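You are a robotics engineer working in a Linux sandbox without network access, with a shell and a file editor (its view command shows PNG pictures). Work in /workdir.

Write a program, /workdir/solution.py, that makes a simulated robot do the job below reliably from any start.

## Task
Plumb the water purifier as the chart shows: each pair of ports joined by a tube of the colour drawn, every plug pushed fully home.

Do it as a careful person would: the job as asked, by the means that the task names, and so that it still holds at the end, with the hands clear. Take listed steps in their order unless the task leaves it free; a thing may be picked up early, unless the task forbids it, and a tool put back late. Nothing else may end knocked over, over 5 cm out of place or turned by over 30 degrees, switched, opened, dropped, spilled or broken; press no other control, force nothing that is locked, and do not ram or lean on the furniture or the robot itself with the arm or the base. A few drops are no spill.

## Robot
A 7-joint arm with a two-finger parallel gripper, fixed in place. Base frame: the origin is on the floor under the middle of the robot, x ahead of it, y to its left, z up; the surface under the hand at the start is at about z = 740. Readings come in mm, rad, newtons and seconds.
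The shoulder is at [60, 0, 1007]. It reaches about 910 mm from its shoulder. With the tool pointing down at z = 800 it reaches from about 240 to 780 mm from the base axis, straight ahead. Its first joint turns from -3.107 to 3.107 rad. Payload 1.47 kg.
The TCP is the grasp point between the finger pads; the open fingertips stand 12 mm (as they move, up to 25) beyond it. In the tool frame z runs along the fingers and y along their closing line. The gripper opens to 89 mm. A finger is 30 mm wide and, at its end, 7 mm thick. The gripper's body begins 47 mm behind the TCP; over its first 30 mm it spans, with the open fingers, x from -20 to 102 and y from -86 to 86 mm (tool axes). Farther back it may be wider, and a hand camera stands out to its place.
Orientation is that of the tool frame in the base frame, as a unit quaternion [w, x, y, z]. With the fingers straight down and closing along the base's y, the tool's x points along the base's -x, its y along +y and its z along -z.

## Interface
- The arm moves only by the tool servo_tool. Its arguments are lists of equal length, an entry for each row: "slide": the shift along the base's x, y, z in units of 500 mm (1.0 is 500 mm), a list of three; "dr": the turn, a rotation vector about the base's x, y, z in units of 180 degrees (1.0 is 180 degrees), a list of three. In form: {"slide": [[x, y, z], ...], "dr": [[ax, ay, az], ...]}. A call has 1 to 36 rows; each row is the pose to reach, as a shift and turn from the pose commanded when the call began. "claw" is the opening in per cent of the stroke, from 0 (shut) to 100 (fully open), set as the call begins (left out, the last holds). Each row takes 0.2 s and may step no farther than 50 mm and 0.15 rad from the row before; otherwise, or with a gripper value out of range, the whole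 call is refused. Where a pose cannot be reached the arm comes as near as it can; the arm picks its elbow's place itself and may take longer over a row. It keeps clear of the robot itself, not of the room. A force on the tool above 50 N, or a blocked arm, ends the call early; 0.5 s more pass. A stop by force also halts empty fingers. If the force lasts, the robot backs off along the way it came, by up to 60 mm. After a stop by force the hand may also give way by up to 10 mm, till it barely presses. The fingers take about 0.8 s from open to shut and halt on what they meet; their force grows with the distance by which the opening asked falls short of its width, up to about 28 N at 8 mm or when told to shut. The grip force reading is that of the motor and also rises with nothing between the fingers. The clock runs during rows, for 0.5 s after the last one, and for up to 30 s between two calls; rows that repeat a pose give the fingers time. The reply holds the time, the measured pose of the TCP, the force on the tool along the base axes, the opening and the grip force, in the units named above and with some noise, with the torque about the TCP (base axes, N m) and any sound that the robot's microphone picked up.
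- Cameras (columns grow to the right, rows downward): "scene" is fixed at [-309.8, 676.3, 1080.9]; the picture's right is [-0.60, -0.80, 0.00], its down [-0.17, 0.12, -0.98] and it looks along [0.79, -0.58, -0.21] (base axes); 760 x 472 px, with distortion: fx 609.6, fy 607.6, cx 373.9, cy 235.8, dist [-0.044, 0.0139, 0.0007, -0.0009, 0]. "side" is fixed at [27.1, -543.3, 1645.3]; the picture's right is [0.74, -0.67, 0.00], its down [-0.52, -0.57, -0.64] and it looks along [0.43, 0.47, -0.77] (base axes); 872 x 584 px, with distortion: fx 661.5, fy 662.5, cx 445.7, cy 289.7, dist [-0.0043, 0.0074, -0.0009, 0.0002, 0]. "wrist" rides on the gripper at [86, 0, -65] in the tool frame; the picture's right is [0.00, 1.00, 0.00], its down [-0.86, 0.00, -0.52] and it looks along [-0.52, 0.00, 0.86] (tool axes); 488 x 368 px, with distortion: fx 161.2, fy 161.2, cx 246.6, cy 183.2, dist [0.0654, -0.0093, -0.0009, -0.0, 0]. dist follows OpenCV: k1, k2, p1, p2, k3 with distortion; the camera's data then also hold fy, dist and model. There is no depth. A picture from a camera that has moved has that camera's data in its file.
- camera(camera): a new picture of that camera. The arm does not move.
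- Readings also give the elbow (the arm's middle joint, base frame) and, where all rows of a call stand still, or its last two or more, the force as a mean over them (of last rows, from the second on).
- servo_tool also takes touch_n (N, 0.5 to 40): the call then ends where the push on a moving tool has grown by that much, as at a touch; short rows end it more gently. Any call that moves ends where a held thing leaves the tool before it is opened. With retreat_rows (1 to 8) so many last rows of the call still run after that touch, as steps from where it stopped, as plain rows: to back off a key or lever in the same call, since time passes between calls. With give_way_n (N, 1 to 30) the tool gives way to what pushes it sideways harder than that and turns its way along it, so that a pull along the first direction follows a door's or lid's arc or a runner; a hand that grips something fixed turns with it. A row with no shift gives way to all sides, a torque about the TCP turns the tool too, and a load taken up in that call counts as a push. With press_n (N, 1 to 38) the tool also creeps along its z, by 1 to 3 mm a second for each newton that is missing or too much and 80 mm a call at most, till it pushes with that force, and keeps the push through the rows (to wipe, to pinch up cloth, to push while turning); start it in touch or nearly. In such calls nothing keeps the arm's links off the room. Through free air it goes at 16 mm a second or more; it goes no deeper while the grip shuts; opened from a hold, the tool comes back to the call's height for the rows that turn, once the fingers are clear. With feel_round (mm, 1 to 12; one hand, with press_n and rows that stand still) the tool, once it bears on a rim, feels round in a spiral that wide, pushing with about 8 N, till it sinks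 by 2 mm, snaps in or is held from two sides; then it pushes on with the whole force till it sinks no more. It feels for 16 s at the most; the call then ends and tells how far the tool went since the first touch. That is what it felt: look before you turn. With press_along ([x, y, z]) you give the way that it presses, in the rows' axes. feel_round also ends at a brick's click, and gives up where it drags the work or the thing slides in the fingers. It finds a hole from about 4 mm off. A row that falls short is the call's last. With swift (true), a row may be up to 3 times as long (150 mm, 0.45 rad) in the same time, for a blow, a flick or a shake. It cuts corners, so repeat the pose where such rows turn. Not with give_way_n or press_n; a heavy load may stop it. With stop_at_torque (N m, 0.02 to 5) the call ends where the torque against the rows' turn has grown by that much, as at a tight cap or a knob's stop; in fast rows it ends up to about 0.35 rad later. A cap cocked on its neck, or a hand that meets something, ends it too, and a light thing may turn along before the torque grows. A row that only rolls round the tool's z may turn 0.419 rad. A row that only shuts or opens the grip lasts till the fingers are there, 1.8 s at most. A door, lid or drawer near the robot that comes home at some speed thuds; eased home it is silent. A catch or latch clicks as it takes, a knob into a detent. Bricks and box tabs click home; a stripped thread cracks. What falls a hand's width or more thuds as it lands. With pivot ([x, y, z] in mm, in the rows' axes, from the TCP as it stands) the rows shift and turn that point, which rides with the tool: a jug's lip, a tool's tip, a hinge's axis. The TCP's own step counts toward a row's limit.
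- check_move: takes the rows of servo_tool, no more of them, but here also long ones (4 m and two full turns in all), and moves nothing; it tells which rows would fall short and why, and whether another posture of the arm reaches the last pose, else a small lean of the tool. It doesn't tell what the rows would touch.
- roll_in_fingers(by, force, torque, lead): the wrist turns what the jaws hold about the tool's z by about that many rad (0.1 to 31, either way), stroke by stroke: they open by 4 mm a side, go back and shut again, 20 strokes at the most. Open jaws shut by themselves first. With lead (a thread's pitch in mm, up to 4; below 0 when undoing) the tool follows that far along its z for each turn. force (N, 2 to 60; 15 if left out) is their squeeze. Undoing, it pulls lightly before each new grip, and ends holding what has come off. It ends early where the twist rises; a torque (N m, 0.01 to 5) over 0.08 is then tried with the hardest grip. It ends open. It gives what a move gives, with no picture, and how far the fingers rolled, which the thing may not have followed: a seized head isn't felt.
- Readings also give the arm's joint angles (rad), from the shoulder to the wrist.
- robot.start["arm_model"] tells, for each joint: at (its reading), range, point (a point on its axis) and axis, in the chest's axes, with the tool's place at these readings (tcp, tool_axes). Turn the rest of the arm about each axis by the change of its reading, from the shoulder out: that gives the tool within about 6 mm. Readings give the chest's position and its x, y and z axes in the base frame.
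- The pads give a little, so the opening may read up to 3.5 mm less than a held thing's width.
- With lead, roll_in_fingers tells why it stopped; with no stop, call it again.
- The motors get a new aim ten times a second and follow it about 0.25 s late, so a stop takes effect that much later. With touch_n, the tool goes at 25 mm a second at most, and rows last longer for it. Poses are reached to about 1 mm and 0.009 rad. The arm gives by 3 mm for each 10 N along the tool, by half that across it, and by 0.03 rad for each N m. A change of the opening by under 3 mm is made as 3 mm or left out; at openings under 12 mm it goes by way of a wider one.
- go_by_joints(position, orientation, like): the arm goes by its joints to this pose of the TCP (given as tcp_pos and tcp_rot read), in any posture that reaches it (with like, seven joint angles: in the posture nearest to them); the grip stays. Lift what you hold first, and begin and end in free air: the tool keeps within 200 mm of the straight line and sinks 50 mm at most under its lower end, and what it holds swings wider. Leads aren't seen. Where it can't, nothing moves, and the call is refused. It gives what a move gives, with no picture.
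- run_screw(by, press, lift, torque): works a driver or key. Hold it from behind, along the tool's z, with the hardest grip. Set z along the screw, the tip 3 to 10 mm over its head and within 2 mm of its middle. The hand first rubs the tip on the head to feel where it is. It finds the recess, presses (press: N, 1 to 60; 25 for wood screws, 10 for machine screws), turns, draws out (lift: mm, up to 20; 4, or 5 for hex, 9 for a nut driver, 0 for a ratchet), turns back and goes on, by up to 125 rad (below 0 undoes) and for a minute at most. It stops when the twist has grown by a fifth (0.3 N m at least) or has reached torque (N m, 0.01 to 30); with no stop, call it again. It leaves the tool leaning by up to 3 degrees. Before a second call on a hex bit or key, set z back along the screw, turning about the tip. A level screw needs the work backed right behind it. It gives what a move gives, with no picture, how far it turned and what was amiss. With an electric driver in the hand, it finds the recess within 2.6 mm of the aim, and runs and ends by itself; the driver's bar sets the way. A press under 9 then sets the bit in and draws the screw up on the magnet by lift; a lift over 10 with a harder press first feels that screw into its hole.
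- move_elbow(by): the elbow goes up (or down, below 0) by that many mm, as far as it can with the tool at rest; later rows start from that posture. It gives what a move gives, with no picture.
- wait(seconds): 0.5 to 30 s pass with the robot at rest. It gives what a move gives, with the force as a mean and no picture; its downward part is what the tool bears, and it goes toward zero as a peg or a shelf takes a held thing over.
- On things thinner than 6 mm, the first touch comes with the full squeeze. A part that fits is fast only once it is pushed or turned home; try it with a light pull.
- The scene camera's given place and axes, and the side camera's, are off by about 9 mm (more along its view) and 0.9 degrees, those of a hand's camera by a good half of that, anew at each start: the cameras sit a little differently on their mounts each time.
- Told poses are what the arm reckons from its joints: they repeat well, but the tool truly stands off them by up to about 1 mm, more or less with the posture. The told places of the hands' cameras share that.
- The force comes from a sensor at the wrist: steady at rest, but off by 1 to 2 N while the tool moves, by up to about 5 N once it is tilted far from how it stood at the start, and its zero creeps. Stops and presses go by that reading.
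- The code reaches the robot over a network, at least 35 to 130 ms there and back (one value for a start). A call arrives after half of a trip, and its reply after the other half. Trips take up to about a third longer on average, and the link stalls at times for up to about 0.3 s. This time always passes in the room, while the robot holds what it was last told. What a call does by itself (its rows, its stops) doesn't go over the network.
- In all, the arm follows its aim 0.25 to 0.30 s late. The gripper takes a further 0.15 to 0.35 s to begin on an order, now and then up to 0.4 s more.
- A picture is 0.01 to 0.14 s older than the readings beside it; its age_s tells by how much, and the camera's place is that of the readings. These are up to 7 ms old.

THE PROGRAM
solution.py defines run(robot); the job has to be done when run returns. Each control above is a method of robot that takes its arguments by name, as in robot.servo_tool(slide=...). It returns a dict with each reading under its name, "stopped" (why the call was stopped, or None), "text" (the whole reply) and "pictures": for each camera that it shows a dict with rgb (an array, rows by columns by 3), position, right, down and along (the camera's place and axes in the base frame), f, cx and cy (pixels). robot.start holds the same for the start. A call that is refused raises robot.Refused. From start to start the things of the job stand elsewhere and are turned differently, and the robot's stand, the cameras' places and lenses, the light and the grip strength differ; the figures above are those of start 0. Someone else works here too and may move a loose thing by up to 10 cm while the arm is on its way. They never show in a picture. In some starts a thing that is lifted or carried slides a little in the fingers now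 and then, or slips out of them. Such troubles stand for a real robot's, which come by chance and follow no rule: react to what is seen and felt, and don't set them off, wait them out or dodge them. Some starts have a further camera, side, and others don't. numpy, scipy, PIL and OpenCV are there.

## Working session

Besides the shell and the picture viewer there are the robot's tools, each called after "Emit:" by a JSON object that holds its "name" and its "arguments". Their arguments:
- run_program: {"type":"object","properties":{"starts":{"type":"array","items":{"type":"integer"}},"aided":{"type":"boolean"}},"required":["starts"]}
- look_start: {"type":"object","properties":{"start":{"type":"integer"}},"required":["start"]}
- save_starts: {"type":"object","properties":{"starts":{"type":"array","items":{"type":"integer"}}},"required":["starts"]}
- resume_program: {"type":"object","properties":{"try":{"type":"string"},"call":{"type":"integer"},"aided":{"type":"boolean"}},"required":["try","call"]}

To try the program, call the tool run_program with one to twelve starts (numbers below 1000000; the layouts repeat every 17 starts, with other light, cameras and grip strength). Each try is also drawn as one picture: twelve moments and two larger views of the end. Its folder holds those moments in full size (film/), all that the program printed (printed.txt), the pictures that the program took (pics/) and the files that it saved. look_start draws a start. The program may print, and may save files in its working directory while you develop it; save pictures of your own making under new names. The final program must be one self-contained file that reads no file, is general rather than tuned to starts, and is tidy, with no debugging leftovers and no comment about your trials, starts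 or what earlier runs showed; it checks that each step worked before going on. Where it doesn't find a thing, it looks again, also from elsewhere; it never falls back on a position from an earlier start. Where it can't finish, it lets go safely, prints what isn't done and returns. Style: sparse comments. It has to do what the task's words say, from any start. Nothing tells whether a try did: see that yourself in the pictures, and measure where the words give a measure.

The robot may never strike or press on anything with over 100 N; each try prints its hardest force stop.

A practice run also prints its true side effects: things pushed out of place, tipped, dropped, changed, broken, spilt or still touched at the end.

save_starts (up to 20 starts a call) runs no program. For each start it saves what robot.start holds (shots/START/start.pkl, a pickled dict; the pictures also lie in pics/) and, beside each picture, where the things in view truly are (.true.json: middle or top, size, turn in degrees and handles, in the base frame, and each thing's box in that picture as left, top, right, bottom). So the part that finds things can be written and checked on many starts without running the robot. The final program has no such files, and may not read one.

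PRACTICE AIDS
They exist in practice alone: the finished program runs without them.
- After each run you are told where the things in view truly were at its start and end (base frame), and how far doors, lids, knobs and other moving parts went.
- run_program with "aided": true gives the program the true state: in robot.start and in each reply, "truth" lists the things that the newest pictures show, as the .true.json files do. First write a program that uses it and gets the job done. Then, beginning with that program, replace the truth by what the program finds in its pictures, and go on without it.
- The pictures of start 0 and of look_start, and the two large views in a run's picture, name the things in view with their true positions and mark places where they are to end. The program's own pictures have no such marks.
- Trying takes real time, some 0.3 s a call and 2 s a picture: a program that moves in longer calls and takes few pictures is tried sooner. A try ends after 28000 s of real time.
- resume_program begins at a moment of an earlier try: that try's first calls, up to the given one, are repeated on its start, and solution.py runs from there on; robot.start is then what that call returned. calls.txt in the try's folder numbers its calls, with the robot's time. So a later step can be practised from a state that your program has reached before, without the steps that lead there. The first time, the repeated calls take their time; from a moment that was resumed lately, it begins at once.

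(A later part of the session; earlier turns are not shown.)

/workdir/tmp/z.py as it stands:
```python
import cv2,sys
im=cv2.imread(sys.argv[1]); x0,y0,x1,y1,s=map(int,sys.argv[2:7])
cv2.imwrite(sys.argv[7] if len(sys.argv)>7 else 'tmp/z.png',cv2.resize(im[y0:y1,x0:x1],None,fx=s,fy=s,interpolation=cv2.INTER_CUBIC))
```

View /workdir/tmp/z1.png

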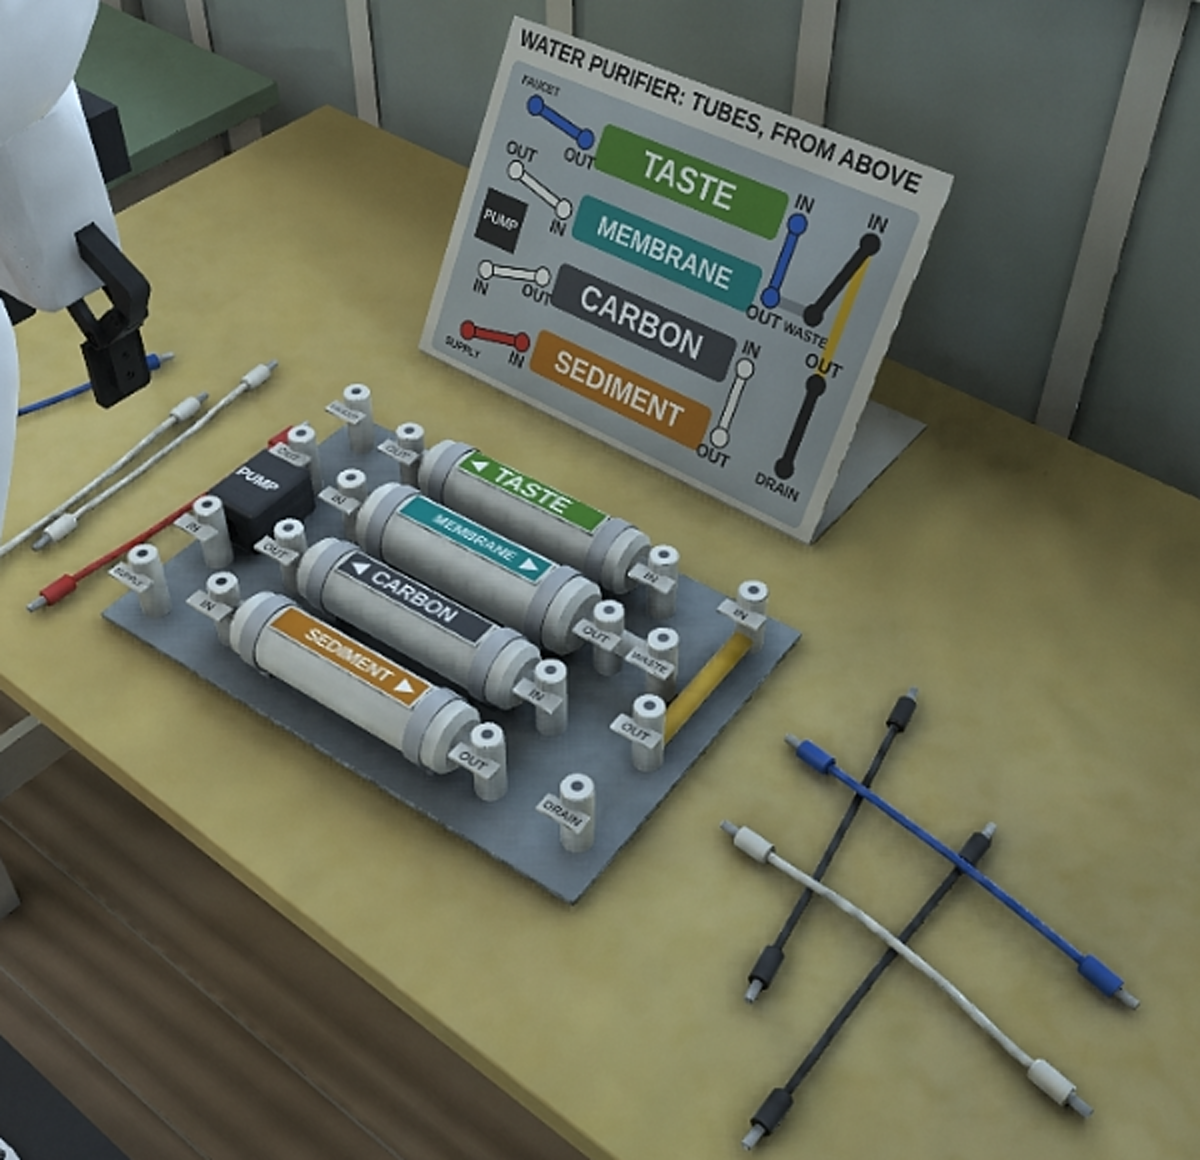

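View /workdir/tmp/z2.png

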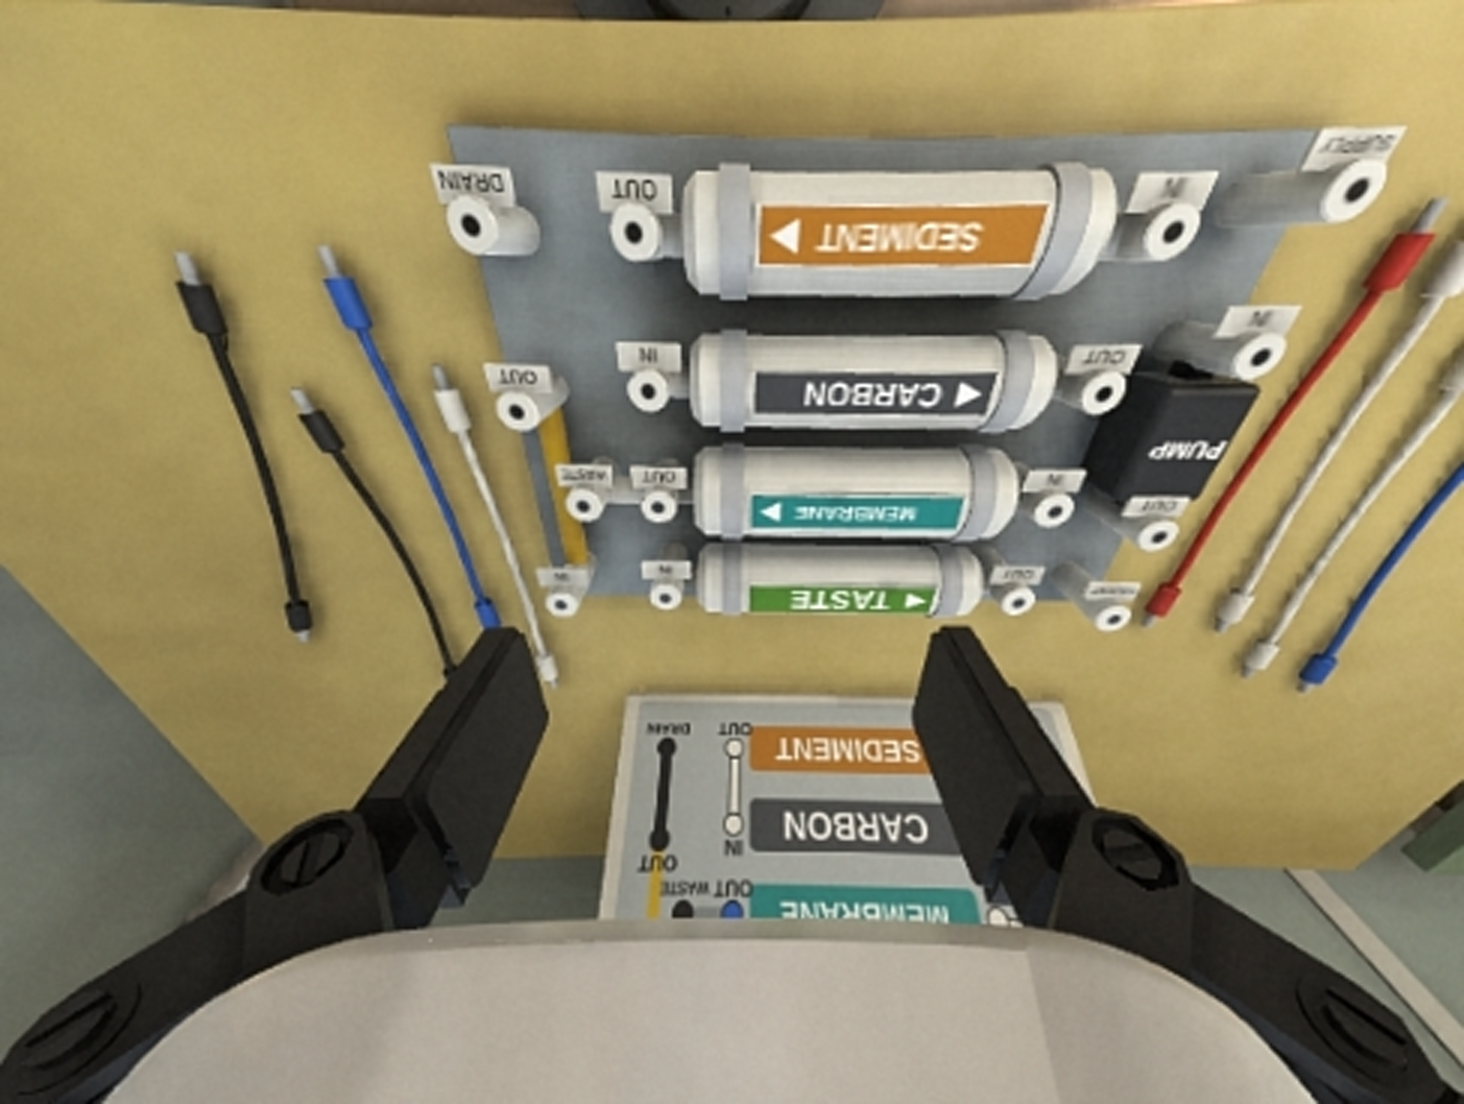

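```bash
cd /workdir; mkdir -p dev; cat > dev/base.py <<'E'
import numpy as np, cv2, pickle, time
from scipy.spatial.transform import Rotation as Rot

def qmat(q):
    return Rot.from_quat([q[1], q[2], q[3], q[0]]).as_matrix()
def unit(v):
    v = np.asarray(v, float); return v / np.linalg.norm(v)
def frame(z, x):
    z = unit(z); x = np.asarray(x, float); x = unit(x - z * (x @ z))
    return np.column_stack([x, np.cross(z, x), z])
DOWN = frame([0, 0, -1], [-1, 0, 0])
def rot(axis, deg):
    return Rot.from_rotvec(unit(axis) * np.radians(deg)).as_matrix()

class Arm:
    def __init__(s, robot):
        s.r = robot; s.last = robot.start; s.n = 0
        s.p = np.array(s.last['tcp_pos'], float); s.R = qmat(s.last['tcp_rot'])
        s.log = []
    def sync(s):
        s.p = np.array(s.last['tcp_pos'], float); s.R = qmat(s.last['tcp_rot'])
    def path(s, poses, claw=None, **kw):
        while poses:
            part, poses = poses[:36], poses[36:]
            sl = [((p - s.p) / 500).tolist() for p, R in part]
            dr = [(Rot.from_matrix(R @ s.R.T).as_rotvec() / np.pi).tolist() for p, R in part]
            if claw is not None: kw['claw'] = claw
            t=time.time()
            s.last = s.r.servo_tool(slide=sl, dr=dr, **kw)
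            o=s.last
            s.p, s.R = part[-1]
            print('move', len(part), 't',o['t'], 'err', np.round(np.array(o['tcp_pos']) - s.p, 1), round(np.degrees(Rot.from_matrix(qmat(o['tcp_rot']) @ s.R.T).magnitude()),2), 'F', o['force'], 'w', o['gripper_width'], o['finger_force'], o['stopped'], list(o.get('pictures', {})), round(time.time()-t,1))
            if o['stopped']:
                print(o['text']); s.sync(); break
        return s.last
    def line(s, p, R=None, step=45, turn=0.14, p0=None, R0=None):
        p0 = s.p if p0 is None else p0; R0 = s.R if R0 is None else R0
        p = np.array(p, float); R = R0 if R is None else R
        rv = Rot.from_matrix(R @ R0.T).as_rotvec()
        n = int(max(1, np.ceil(np.linalg.norm(p - p0) / step), np.ceil(np.linalg.norm(rv) / turn)))
        return [(p0 + (p - p0) * k / n, Rot.from_rotvec(rv * k / n).as_matrix() @ R0) for k in range(1, n + 1)]
    def go(s, p, R=None, step=45, turn=0.14, hold=0, **kw):
        l = s.line(p, R, step, turn)
        return s.path(l + [l[-1]] * hold, **kw)
    def claw(s, c, n=4):
        return s.path([(s.p, s.R)] * n, claw=c)
    def pic(s, cam='wrist', tag=''):
        t=time.time()
        o = s.r.camera(camera=cam)
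        d = o['pictures'][cam]
        s.log.append(dict(cam=cam, tag=tag, pic={k: (np.array(v) if k=='rgb' else v) for k, v in d.items()}, p=s.last['tcp_pos'], q=s.last['tcp_rot'], w=s.last['gripper_width'], truth=o.get('truth')))
        print('pic', len(s.log)-1, cam, tag, round(time.time()-t,1))
        return d
    def save(s):
        pickle.dump(s.log, open('log.pkl', 'wb'))
E
cat > dev/e1.py <<'E'
def run(robot):
    a = Arm(robot)
    print(robot.start.get('truth'))
    R = rot([0,1,0], 31) @ DOWN
    o=a.go([330, 0, 1000], R)
    print(o.keys()); print(o['text'])
    a.pic()
    a.go([330, 110, 920], R); a.pic()
    a.go([430, 110, 920], R); a.pic()
    a.go([430, -110, 920], R); a.pic()
    a.go([330, -110, 920], R); a.pic()
    a.go([400, 330, 950], R); a.pic()
    # red plug at 331,270
    a.go([331+5, 270, 850], DOWN, claw=35); a.pic()
    o=a.go([331+5, 270, 755], DOWN, touch_n=3); print(o['text']); a.pic()
    a.go(a.p+[0,0,3])
    a.claw(0); a.pic(); a.pic('side')
    a.go(a.p+[0,0,100]); a.pic('side'); a.pic('scene')
    a.go(a.p+[0,0,150]); a.pic('side'); o=a.pic('scene')
    print(a.log[-1]['truth'])
    a.save()
E
cat dev/base.py dev/e1.py > solution.py
```

```text
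(no output)
```

Emit:
{"name": "run_program", "arguments": {"starts": [0], "aided": true}}

```text
start 0: the program ran to its end; ended at 27 s after 26 calls; force stops 0; side effects: purifier plug supply is still touched; picture: runs/002_start0/film.png
truly, at the start (base frame, mm): red tube middle [455.0, 270.0, 745.0]; red tube plug middle [331.0, 270.0, 747.0], turned -90.0 degrees; red tube plug middle [579.0, 270.0, 747.0], turned -90.0 degrees; white tube middle [443.0, -273.0, 749.0]; white tube plug middle [320.0, -291.0, 747.0], turned 99.0 degrees; white tube plug middle [564.0, -245.0, 747.0], turned 85.0 degrees; white tube middle [524.0, 342.0, 745.0]; white tube plug middle [401.0, 321.0, 747.0], turned -81.0 degrees; white tube plug middle [647.0, 364.0, 747.0], turned -80.0 degrees; white tube middle [409.0, 348.0, 747.0]; white tube plug middle [288.0, 317.0, 747.0], turned -76.0 degrees; white tube plug middle [529.0, 381.0, 747.0], turned -74.0 degrees; blue tube middle [449.0, -329.0, 745.0]; blue tube plug middle [324.0, -334.0, 747.0], turned -88.0 degrees; blue tube plug middle [573.0, -325.0, 747.0], turned -88.0 degrees; blue tube middle [478.0, 371.0, 746.0]
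truly, at the end (base frame, mm): red tube middle [437.0, 270.0, 945.0]; red tube plug middle [331.0, 270.0, 997.0], turned -90.0 degrees; red tube plug middle [519.0, 270.0, 854.0], turned -90.0 degrees; white tube middle [443.0, -273.0, 749.0]; white tube plug middle [320.0, -291.0, 747.0], turned 99.0 degrees; white tube plug middle [564.0, -245.0, 747.0], turned 85.0 degrees; white tube middle [524.0, 342.0, 745.0]; white tube plug middle [401.0, 321.0, 747.0], turned -81.0 degrees; white tube plug middle [647.0, 364.0, 747.0], turned -80.0 degrees; white tube middle [409.0, 348.0, 747.0]; white tube plug middle [288.0, 317.0, 747.0], turned -76.0 degrees; white tube plug middle [529.0, 381.0, 747.0], turned -74.0 degrees; blue tube middle [449.0, -329.0, 745.0]; blue tube plug middle [324.0, -334.0, 747.0], turned -88.0 degrees; blue tube plug middle [573.0, -325.0, 747.0], turned -88.0 degrees; blue tube middle [478.0, 371.0, 746.0]
[438.0, 270.0, 946.0], 'corners': [[510.0, 270.0, 870.0], [349.0, 270.0, 997.0], [349.0, 270.0, 997.0], [510.0, 270.0, 870.0]], 'top_z': 997.0}, {'name': 'red tube plug', 'centre': [331.0, 270.0, 997.0], 'size': [14.0, 14.0, 41.0], 'yaw': -90.0, 'tilt': 90, 'foot_top_z': [990.0, 1004.0]}, {'name': 'red tube plug', 'centre': [521.0, 270.0, 855.0], 'size': [14.0, 14.0, 41.0], 'yaw': -90.0, 'tilt': 34, 'foot_top_z': [834.0, 876.0]}, {'name': 'white tube', 'centre': [443.0, -273.0, 749.0], 'corners': [[546.0, -249.0, 748.0], [339.0, -288.0, 747.0], [339.0, -288.0, 747.0], [546.0, -249.0, 748.0]], 'top_z': 751.0}, {'name': 'white tube plug', 'centre': [320.0, -291.0, 747.0], 'size': [14.0, 14.0, 41.0], 'yaw': 99.0, 'tilt': 90, 'foot_top_z': [739.0, 755.0]}, {'name': 'white tube plug', 'centre': [564.0, -245.0, 747.0], 'size': [14.0, 14.0,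 41.0], 'yaw': 85.0, 'tilt': 88, 'foot_top_z': [739.0, 756.0]}, {'name': 'white tube', 'centre': [524.0, 342.0, 745.0], 'corners': [[628.0, 361.0, 747.0], [420.0, 324.0, 747.0], [420.0, 324.0, 747.0], [628.0, 361.0, 747.0]], 'top_z': 747.0}, {'name': 'white tube plug', 'centre': [401.0, 321.0, 747.0], 'size': [14.0, 14.0, 41.0], 'yaw': -81.0, 'tilt': 90, 'foot_top_z': [740.0, 754.0]}, {'name': 'white tube plug', 'centre': [647.0, 364.0, 747.0], 'size': [14.0, 14.0, 41.0], 'yaw': -80.0, 'tilt': 90, 'foot_top_z': [740.0, 754.0]}, {'name': 'white tube', 'centre': [409.0, 348.0, 747.0], 'corners': [[511.0, 376.0, 749.0], [306.0, 321.0, 747.0], [306.0, 321.0, 747.0], [511.0, 376.0, 749.0]], 'top_z': 750.0}, {'name': 'white tube plug', 'centre': [288.0, 317.0, 747.0], 'size': [14.0, 14.0, 41.0], 'yaw': -76.0, 'tilt': 90, 'foot_top_z': [740.0, 754.0]}, {'name': 'white tube plug', 'centre': [529.0, 381.0, 747.0], 'size': [14.0, 14.0, 41.0], 'yaw': -74.0, 'tilt': 86, 'foot_top_z': [739.0, 756.0]}, {'name': 'blue tube', 'centre': [449.0, -329.0, 745.0], 'corners': [[555.0, -326.0, 747.0], [343.0, -333.0, 747.0], [343.0, -333.0, 747.0], [555.0, -326.0, 747.0]], 'top_z': 747.0}, {'name': 'blue tube plug', 'centre': [324.0, -334.0, 747.0], 'size': [14.0, 14.0, 41.0], 'yaw': -88.0, 'tilt': 90, 'foot_top_z': [740.0, 754.0]}, {'name': 'blue tube plug', 'centre': [573.0, -325.0, 747.0], 'size': [14.0, 14.0, 41.0], 'yaw': -88.0, 'tilt': 90, 'foot_top_z': [740.0, 754.0]}, {'name': 'blue tube', 'centre': [478.0, 371.0, 746.0], 'corners': [[384.0, 419.0, 747.0], [384.0, 419.0, 747.0], [573.0, 324.0, 749.0], [573.0, 324.0, 749.0]], 'top_z': 750.0}]
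```

```bash
cd /workdir; ls -R runs/002_start0 | head -80; cut -c1-300 runs/002_start0/printed.txt; cat runs/002_start0/calls.txt | cut -c1-200 | head -10
```

```text
runs/002_start0:
calls.txt
film
film.png
log.pkl
pics
printed.txt
solution.py

runs/002_start0/film:
00_0s.png
01_5s.png
02_5s.png
03_13s.png
04_20s.png
05_20s.png
06_25s.png
07_25s.png
08_25s.png
09_27s.png
10_27s.png
11_27s.png

runs/002_start0/pics:
000_scene.json
000_scene.png
000_side.json
000_side.png
000_wrist.json
000_wrist.png
002_wrist.json
002_wrist.png
004_wrist.json
004_wrist.png
007_wrist.json
007_wrist.png
009_wrist.json
009_wrist.png
011_wrist.json
011_wrist.png
014_wrist.json
014_wrist.png
016_wrist.json
016_wrist.png
019_wrist.json
019_wrist.png
022_wrist.json
022_wrist.png
023_side.json
023_side.png
026_side.json
026_side.png
027_scene.json
027_scene.png
029_side.json
029_side.png
030_scene.json
030_scene.png
[{'name': 'red tube', 'centre': [455.0, 270.0, 745.0], 'corners': [[561.0, 270.0, 747.0], [349.0, 270.0, 747.0], [349.0, 270.0, 747.0], [561.0, 270.0, 747.0]], 'top_z': 747.0}, {'name': 'red tube plug', 'centre': [331.0, 270.0, 747.0], 'size': [14.0, 14.0, 41.0], 'yaw': -90.0, 'tilt': 90, 'foot_top_
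move 9 t 2.6 err [-0.6 -0.4  0.3] 0.31 F [-0.2, 0.2, -0.3] w 88.8 0.0 None [] 3.9
dict_keys(['stopped', 'text', 't', 'tcp_pos', 'tcp_rot', 'force', 'wrist_torque', 'gripper_width', 'finger_force', 'joint angles', 'elbow', "joints allow a turn about the tool's z of", 'chest position', 'chest axes', 'truth', 'pictures'])
t: 2.6
tcp_pos: [329.4, -0.4, 1000.3]
tcp_rot: [-0.265, -0.001, 0.964, 0.001]
force: [-0.2, 0.2, -0.3]
wrist_torque: [-0.04, 0.01, -0.01]
gripper_width: 88.8
finger_force: 0.0
joint angles: [0.628, -0.281, -0.567, 2.176, -0.087, 1.742, -3.014]
elbow: [45.0, -44.9, 1301.0]
joints allow a turn about the tool's z of: [6.109, 0.0]
chest position: [0.1, -0.1, 1006.8]
chest axes: [[1.0, -0.0001, 0.0], [0.0001, 1.0, 0.0], [0.0, 0.0, 1.0]]
pic 0 wrist  0.7
move 4 t 4.0 err [ 0.5  0.  -0.1] 0.36 F [0.2, 0.3, 0.1] w 88.8 0.0 None [] 2.5
pic 1 wrist  0.7
move 3 t 5.4 err [0.3 0.  0.3] 0.12 F [-0.2, 0.1, -0.2] w 88.8 0.1 None [] 2.1
pic 2 wrist  1.2
move 5 t 7.9 err [-0.3  1.  -0.7] 0.04 F [-0.5, -0.4, -0.1] w 88.8 0.1 None [] 3.8
pic 3 wrist  0.7
move 3 t 10.0 err [-0.2  0.  -0.4] 0.04 F [-0.3, 0.0, -0.1] w 88.8 0.1 None [] 2.7
pic 4 wrist  0.7
move 10 t 13.5 err [ 0.4 -1.   0.5] 0.04 F [-0.3, -0.3, -0.2] w 88.8 0.0 None [] 3.9
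pic 5 wrist  1.1
move 4 t 15.1 err [ 0.3 -1.1  0.4] 0.36 F [0.1, 0.1, 0.0] w 30.7 0.0 None [] 2.3
pic 6 wrist  0.7
move 3 t 19.6 err [ 0.4 -0.5 13. ] 0.41 F [-0.1, 0.9, 0.4] w 30.7 0.0 stopped in row 3: the force on the tool changed by as much as was asked; the commanded pose now lies on the row's line, as far along as the tool got [] 6.1
t: 19.6
tcp_pos: [336.4, 269.5, 768.0]
tcp_rot: [0.002, 0.0, 1.0, -0.003]
force: [-0.1, 0.9, 0.4]
wrist_torque: [-0.11, -0.03, 0.01]
gripper_width: 30.7
finger_force: 0.0
joint angles: [-0.333, 0.3, 1.044, 2.529, -0.552, 0.525, -1.963]
elbow: [180.9, 6.0, 1279.1]
joints allow a turn about the tool's z of: [5.411, -1.396]
chest position: [0.1, -0.1, 1006.8]
chest axes: [[1.0, 0.0, 0.0], [0.0, 1.0, 0.0], [0.0, 0.0, 1.0]]
stopped in row 3: the force on the tool changed by as much as was asked; the commanded pose now lies on the row's line, as far along as the tool got
t: 19.6
tcp_pos: [336.4, 269.5, 768.0]
tcp_rot: [0.002, 0.0, 1.0, -0.003]
force: [-0.1, 0.9, 0.4]
wrist_torque: [-0.11, -0.03, 0.01]
gripper_width: 30.7
finger_force: 0.0
joint angles: [-0.333, 0.3, 1.044, 2.529, -0.552, 0.525, -1.963]
elbow: [180.9, 6.0, 1279.1]
joints allow a turn about the tool's z of: [5.411, -1.396]
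chest position: [0.1, -0.1, 1006.8]
chest axes: [[1.0, 0.0, 0.0], [0.0, 1.0, 0.0], [0.0, 0.0, 1.0]]
stopped in row 3: the force on the tool changed by as much as was asked; the commanded pose now lies on the row's line, as far along as the tool got
pic 7 wrist  1.2
move 1 t 21.3 err [-1.1  0.6  0.2] 0.58 F [-0.3, 0.0, -0.2] w 30.7 0.1 None [] 1.8
move 4 t 23.3 err [-1.1  0.5  0.2] 0.58 F [-0.3, 0.1, -0.1] w 13.6 27.8 None [] 3.2
pic 8 wrist  0.8
pic 9 side  1.3
move 3 t 24.7 err [-1.2  0.9 -0.5] 0.53 F [-0.8, 0.2, -0.3] w 13.6 28.2 None [] 4.9
pic 10 side  2.2
pic 11 scene  1.3
move 4 t 26.4 err [-1.1  1.   0. ] 0.58 F [-0.4, 0.0, -0.5] w 13.6 27.6 None [] 4.5
pic 12 side  1.5
pic 13 scene  1.4
[{'name': 'red tube', 'centre': [438.0, 270.0, 946.0], 'corners': [[510.0, 270.0, 870.0], [349.0, 270.0, 997.0], [349.0, 270.0, 997.0], [510.0, 270.0, 870.0]], 'top_z': 997.0}, {'name': 'red tube plug', 'centre': [331.0, 270.0, 997.0], 'size': [14.0, 14.0, 41.0], 'yaw': -90.0, 'tilt': 90, 'foot_top_
1 2.6 s servo_tool
2 2.6 s camera
3 4.0 s servo_tool
4 4.2 s camera
5 5.4 s servo_tool
6 5.5 s camera
7 7.9 s servo_tool
8 8.0 s camera
9 10.0 s servo_tool
10 10.1 s camera
```

View /workdir/runs/002_start0/film.png

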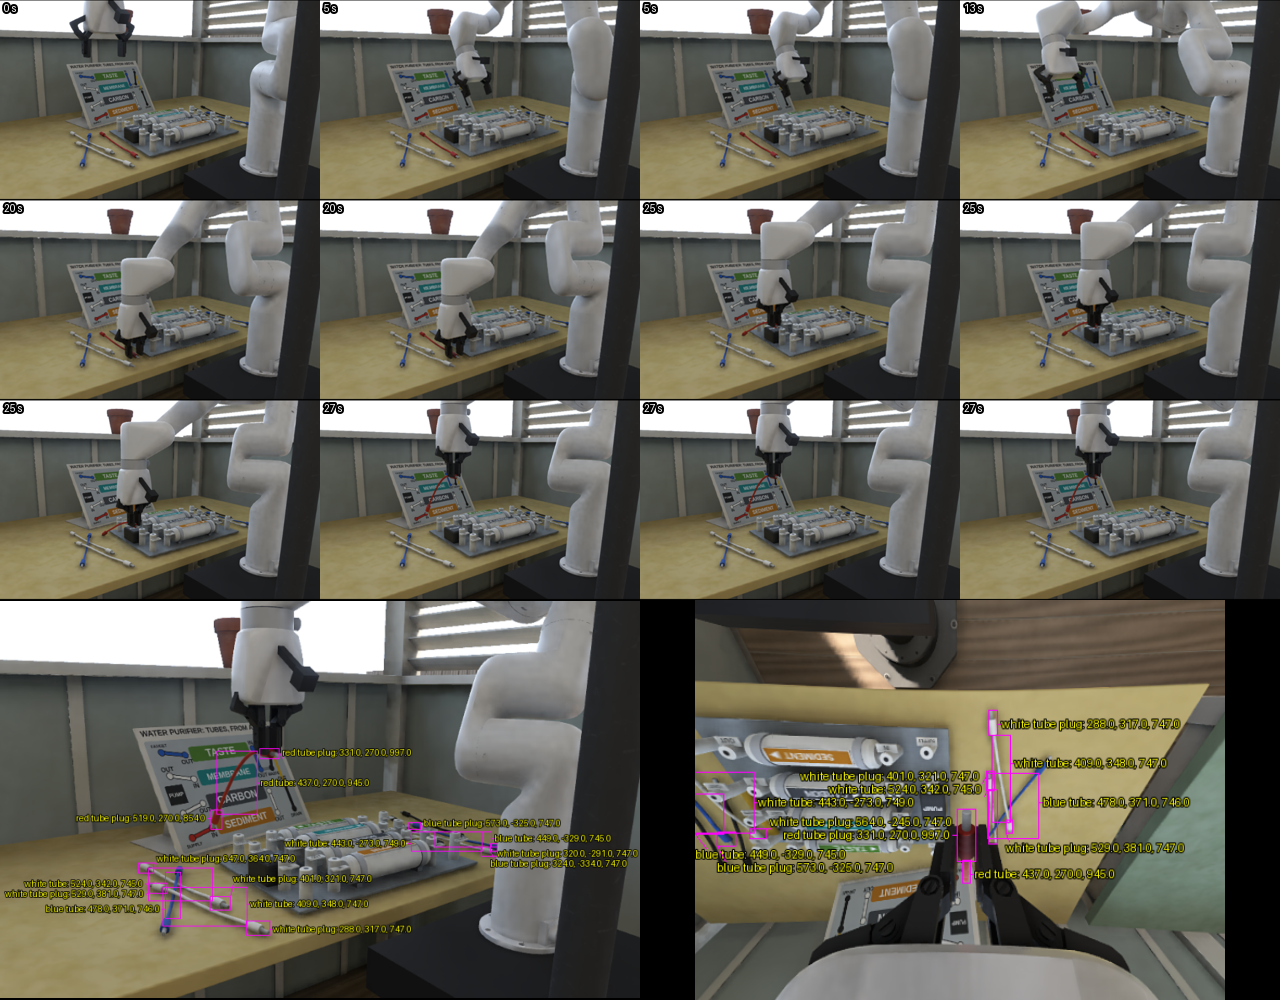

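```bash
cd /workdir; cat > tmp/mm.py <<'E'
import cv2,sys,numpy as np,glob,os
# mm.py out cols scale files...
out,cols,s=sys.argv[1],int(sys.argv[2]),float(sys.argv[3])
ims=[]
for f in sys.argv[4:]:
    im=cv2.imread(f); im=cv2.resize(im,None,fx=s,fy=s,interpolation=cv2.INTER_CUBIC if s>1 else cv2.INTER_AREA)
    cv2.putText(im,os.path.basename(f)[:-4],(5,18),0,0.6,(0,0,255),2); ims.append(im)
h=max(i.shape[0] for i in ims); w=max(i.shape[1] for i in ims)
rows=-(-len(ims)//cols); o=np.zeros((rows*h,cols*w,3),np.uint8)
for k,i in enumerate(ims): o[k//cols*h:k//cols*h+i.shape[0],k%cols*w:k%cols*w+i.shape[1]]=i
cv2.imwrite(out,o)
E
P=runs/002_start0/pics; python3 tmp/mm.py tmp/a.png 3 1.1 $P/0{02,04,07,09,11,14,16,19,22}_wrist.png
```

```text
(no output)
```

View /workdir/tmp/a.png

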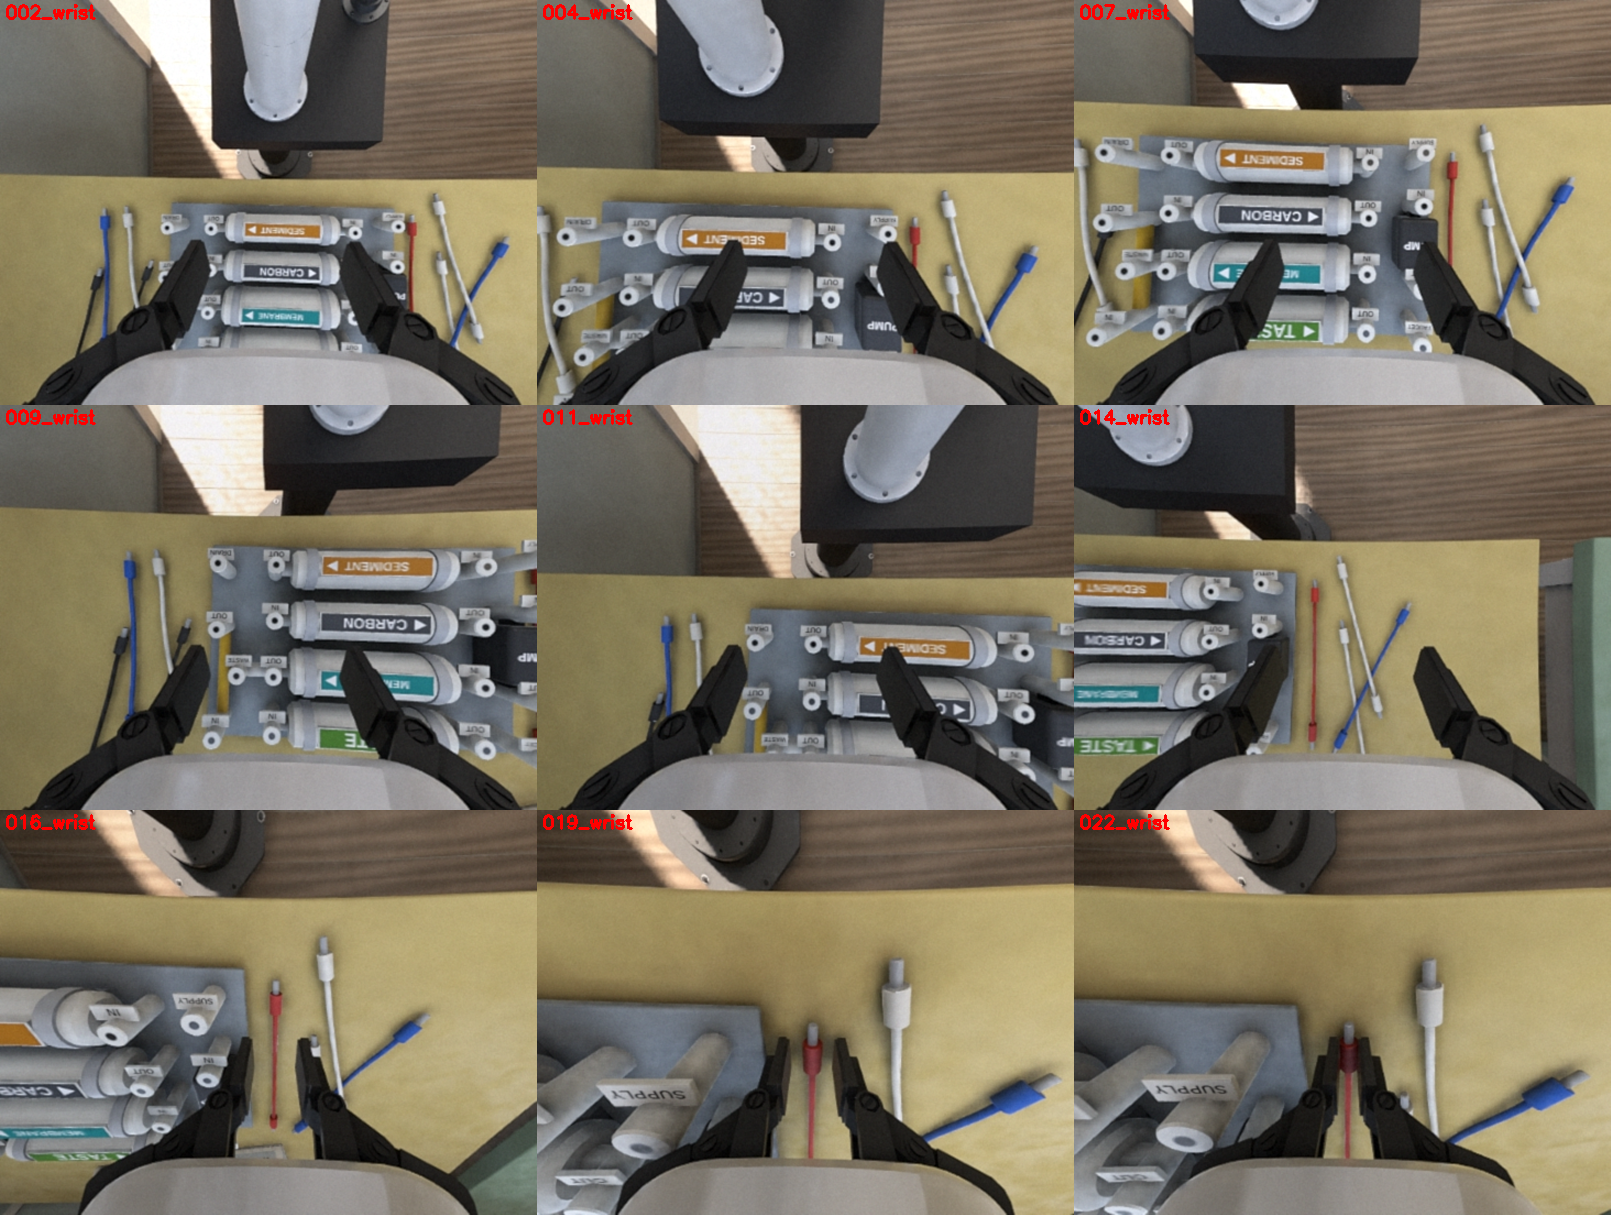

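```bash
cd /workdir; cat > dev/cam.py <<'E'
import numpy as np, cv2, pickle, json
class Cam:
    def __init__(s, d):
        s.c = np.array(d['position'], float)
        s.R = np.column_stack([d['right'], d['down'], d['along']]).astype(float)
        s.K = np.array([[d['f'], 0, d['cx']], [0, d.get('fy', d['f']), d['cy']], [0, 0, 1.]])
        s.d = np.array(d.get('dist', [0]*5), float); s.rgb = d.get('rgb')
    def proj(s, P):
        P = np.asarray(P, float); q = (P - s.c) @ s.R
        x = q[..., 0] / q[..., 2]; y = q[..., 1] / q[..., 2]; r = x*x + y*y
        k1, k2, p1, p2, k3 = s.d; g = 1 + r*(k1 + r*(k2 + r*k3))
        return np.stack([s.K[0,0]*(x*g + 2*p1*x*y + p2*(r+2*x*x)) + s.K[0,2], s.K[1,1]*(y*g + p1*(r+2*y*y) + 2*p2*x*y) + s.K[1,2]], -1)
    def ray(s, uv):
        uv = np.asarray(uv, float)
        n = cv2.undistortPointsIter(uv.reshape(-1,1,2), s.K, s.d, None, None, (3, 30, 1e-6)).reshape(uv.shape)
        r = np.concatenate([n, np.ones(n.shape[:-1]+(1,))], -1) @ s.R.T
        return r / np.linalg.norm(r, axis=-1, keepdims=True)
    def at(s, uv, z):
        r = s.ray(uv); return s.c + r * ((z - s.c[2]) / r[..., 2:3])
    def ortho(s, x0, x1, y0, y1, z, res=0.5):
        X, Y = np.meshgrid(np.arange(x1, x0, -res), np.arange(y1, y0, -res), indexing='ij')
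        uv = s.proj(np.stack([X, Y, np.full_like(X, z)], -1)).astype(np.float32)
        return cv2.remap(s.rgb, uv[..., 0], uv[..., 1], cv2.INTER_CUBIC)
def load(path):
    d = json.load(open(path + '.json')); d['rgb'] = cv2.imread(path + '.png')[:, :, ::-1].copy(); return Cam(d)
def tri(obs):
    A = np.zeros((3,3)); b = np.zeros(3)
    for c, uv in obs:
        r = c.ray(uv); M = np.eye(3) - np.outer(r, r); A += M; b += M @ c.c
    return np.linalg.solve(A, b)
E
cat > tmp/t.py <<'E'
import sys; sys.path.insert(0,'dev')
from cam import *
P='runs/002_start0/pics/'
a,b,c=[load(P+n+'_wrist') for n in ('007','009','004')]
print(tri([(a,np.array([1370-1074,162])/1.1),(b,np.array([483,566-405])/1.1)]))
print(tri([(a,np.array([1367-1074,275])/1.1),(b,np.array([483,689-405])/1.1)]))
print(tri([(a,np.array([1104-1074,153])/1.1),(b,np.array([217,563-405])/1.1)]))
print(tri([(a,np.array([1426-1074,153])/1.1),(c,np.array([888-537,234])/1.1)]))
for z in (812,):
    ims=[k.ortho(280,620,-260,260,z,0.5) for k in (a,b)]
    cv2.imwrite('tmp/a.png',np.vstack(ims)[:,:,::-1])
E
python3 tmp/t.py; python3 tmp/z.py runs/002_start0/pics/030_scene.png 100 0 450 400 3 tmp/z1.png
```

```text
[340.63845851 141.88270262 796.08527647]
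[482.96758922 137.83743185 798.10068832]
[ 332.50725603 -177.3269903   790.16673817]
[329.31726946 210.71137975 795.67035897]
```

View /workdir/tmp/a.png

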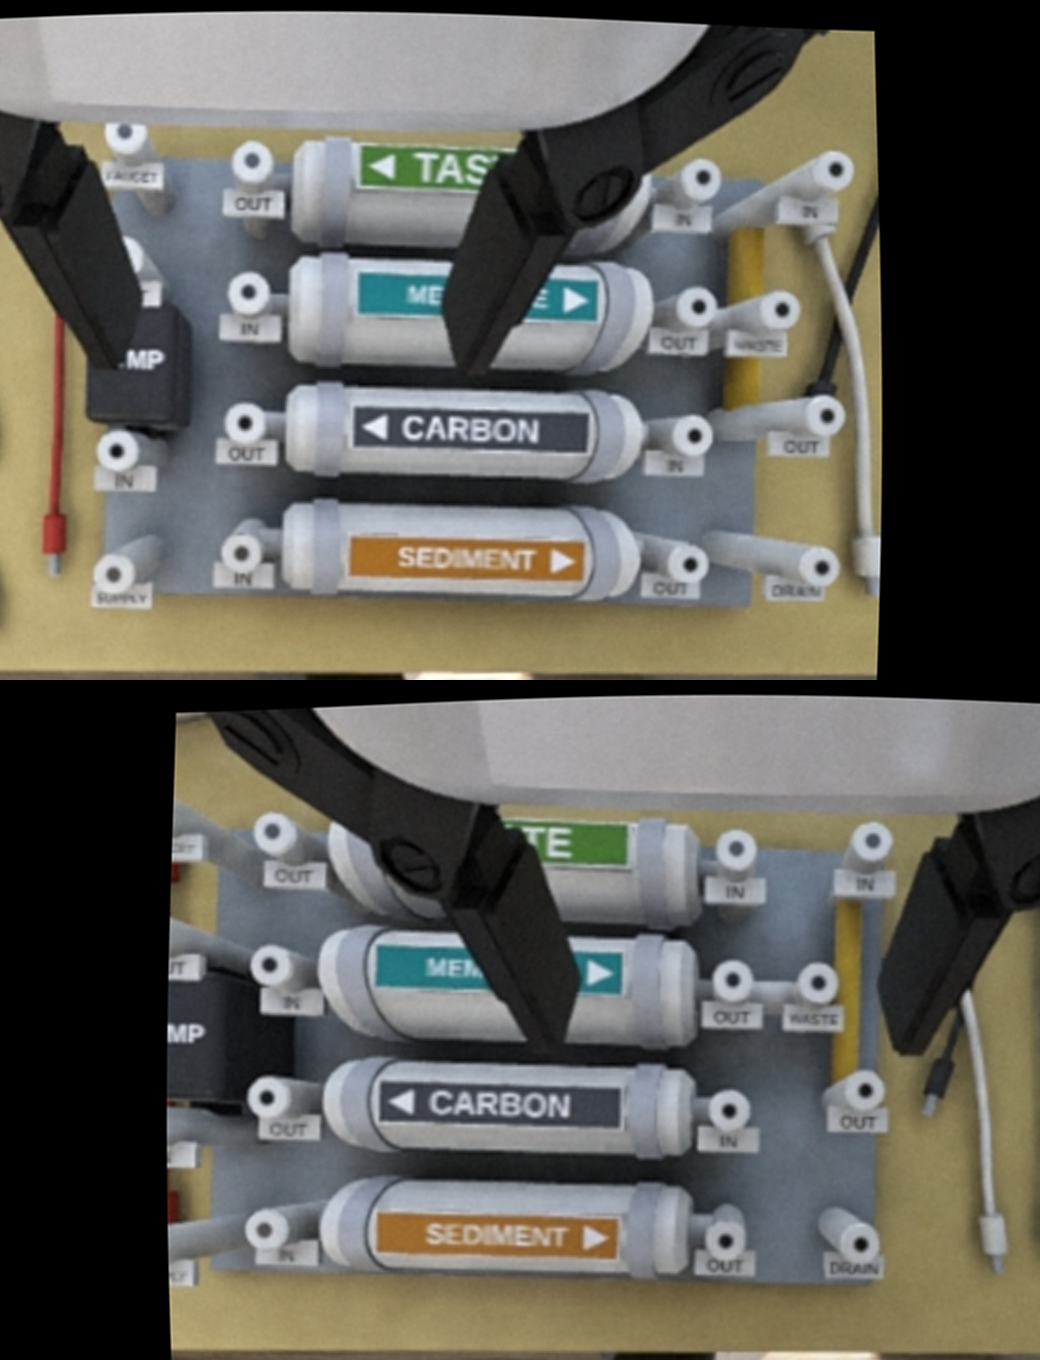

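```bash
cd /workdir
cat > dev/e2.py <<'E'
def q_of(R):
    x,y,z,w = Rot.from_matrix(R).as_quat(); return [w,x,y,z]
def joints(a, p, R, like=None):
    t=time.time()
    a.last = a.r.go_by_joints(position=[float(v) for v in p], orientation=q_of(R), **({} if like is None else dict(like=like)))
    print('joints', a.last['t'], a.last['tcp_pos'], a.last['joint angles'], a.last['stopped'], round(time.time()-t,1))
    a.p=np.array(p,float); a.R=R
def run(robot):
    a = Arm(robot)
    v = np.array([0.8034,-0.5955,0])
    p = [-10,455,960]
    joints(a, p, frame([0,0,-1], v), [1.6,0,0,1.9,0,1.3,0]); print(a.last['text']); a.pic('scene')
    a.claw(30); a.pic('scene')
    a.claw(16); a.pic('scene')
    a.go(p, frame([0,0,-1], [0.5955,0.8034,0])); a.pic('scene')
    a.claw(100); a.pic('scene')
    N = frame([0,0,-1],[1,0,0])
    R = rot([0,1,0], -25) @ N
    joints(a, [330,0,1000], R, [0,0,0,1.9,0,1.3,0]); a.pic()
    a.claw(0); a.pic()
    a.go([330,170,900], R); a.pic()
    a.go([400,170,900], R); a.pic()
    a.go([400,-140,900], R); a.pic()
    a.go([330,-140,900], R); a.pic()
    for yaw,y in ((60,-40),(-60,60)):
        a.go([400,y,930], rot([0,0,1],yaw)@rot([0,1,0], -5) @ N); a.pic()
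    a.go([400,0,930], rot([0,1,0], -70) @ N); a.pic()
    a.save()
E
cat dev/base.py dev/e2.py > solution.py
```

```text
(no output)
```

Emit:
{"name": "run_program", "arguments": {"starts": [0]}}

```text
start 0: the program crashed; ended at 0 s after 1 calls; force stops 0; side effects: none; picture: runs/003_start0/film.png
truly, at the start (base frame, mm): red tube middle [455.0, 270.0, 745.0]; red tube plug middle [331.0, 270.0, 747.0], turned -90.0 degrees; red tube plug middle [579.0, 270.0, 747.0], turned -90.0 degrees; white tube middle [443.0, -273.0, 749.0]; white tube plug middle [320.0, -291.0, 747.0], turned 99.0 degrees; white tube plug middle [564.0, -245.0, 747.0], turned 85.0 degrees; white tube middle [524.0, 342.0, 745.0]; white tube plug middle [401.0, 321.0, 747.0], turned -81.0 degrees; white tube plug middle [647.0, 364.0, 747.0], turned -80.0 degrees; white tube middle [409.0, 348.0, 747.0]; white tube plug middle [288.0, 317.0, 747.0], turned -76.0 degrees; white tube plug middle [529.0, 381.0, 747.0], turned -74.0 degrees; blue tube middle [449.0, -329.0, 745.0]; blue tube plug middle [324.0, -334.0, 747.0], turned -88.0 degrees; blue tube plug middle [573.0, -325.0, 747.0], turned -88.0 degrees; blue tube middle [478.0, 371.0, 746.0]
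truly, at the end (base frame, mm): red tube middle [455.0, 270.0, 745.0]; red tube plug middle [331.0, 270.0, 747.0], turned -90.0 degrees; red tube plug middle [579.0, 270.0, 747.0], turned -90.0 degrees; white tube middle [443.0, -273.0, 749.0]; white tube plug middle [320.0, -291.0, 747.0], turned 99.0 degrees; white tube plug middle [564.0, -245.0, 747.0], turned 85.0 degrees; white tube middle [524.0, 342.0, 745.0]; white tube plug middle [401.0, 321.0, 747.0], turned -81.0 degrees; white tube plug middle [647.0, 364.0, 747.0], turned -80.0 degrees; white tube middle [409.0, 348.0, 747.0]; white tube plug middle [288.0, 317.0, 747.0], turned -76.0 degrees; white tube plug middle [529.0, 381.0, 747.0], turned -74.0 degrees; blue tube middle [449.0, -329.0, 745.0]; blue tube plug middle [324.0, -334.0, 747.0], turned -88.0 degrees; blue tube plug middle [573.0, -325.0, 747.0], turned -88.0 degrees; blue tube middle [478.0, 371.0, 746.0]
Traceback (most recent call last):
  File "solution.py", line 67, in run
    joints(a, p, frame([0,0,-1], v), [1.6,0,0,1.9,0,1.3,0]); print(a.last['text']); a.pic('scene')
    ~~~~~~^^^^^^^^^^^^^^^^^^^^^^^^^^^^^^^^^^^^^^^^^^^^^^^^^
  File "solution.py", line 60, in joints
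    a.last = a.r.go_by_joints(position=[float(v) for v in p], orientation=q_of(R), **({} if like is None else dict(like=like)))
             ~~~~~~~~~~~~~~~~^^^^^^^^^^^^^^^^^^^^^^^^^^^^^^^^^^^^^^^^^^^^^^^^^^^^^^^^^^^^^^^^^^^^^^^^^^^^^^^^^^^^^^^^^^^^^^^^^^
Refused: it found no way there; nothing moved
```

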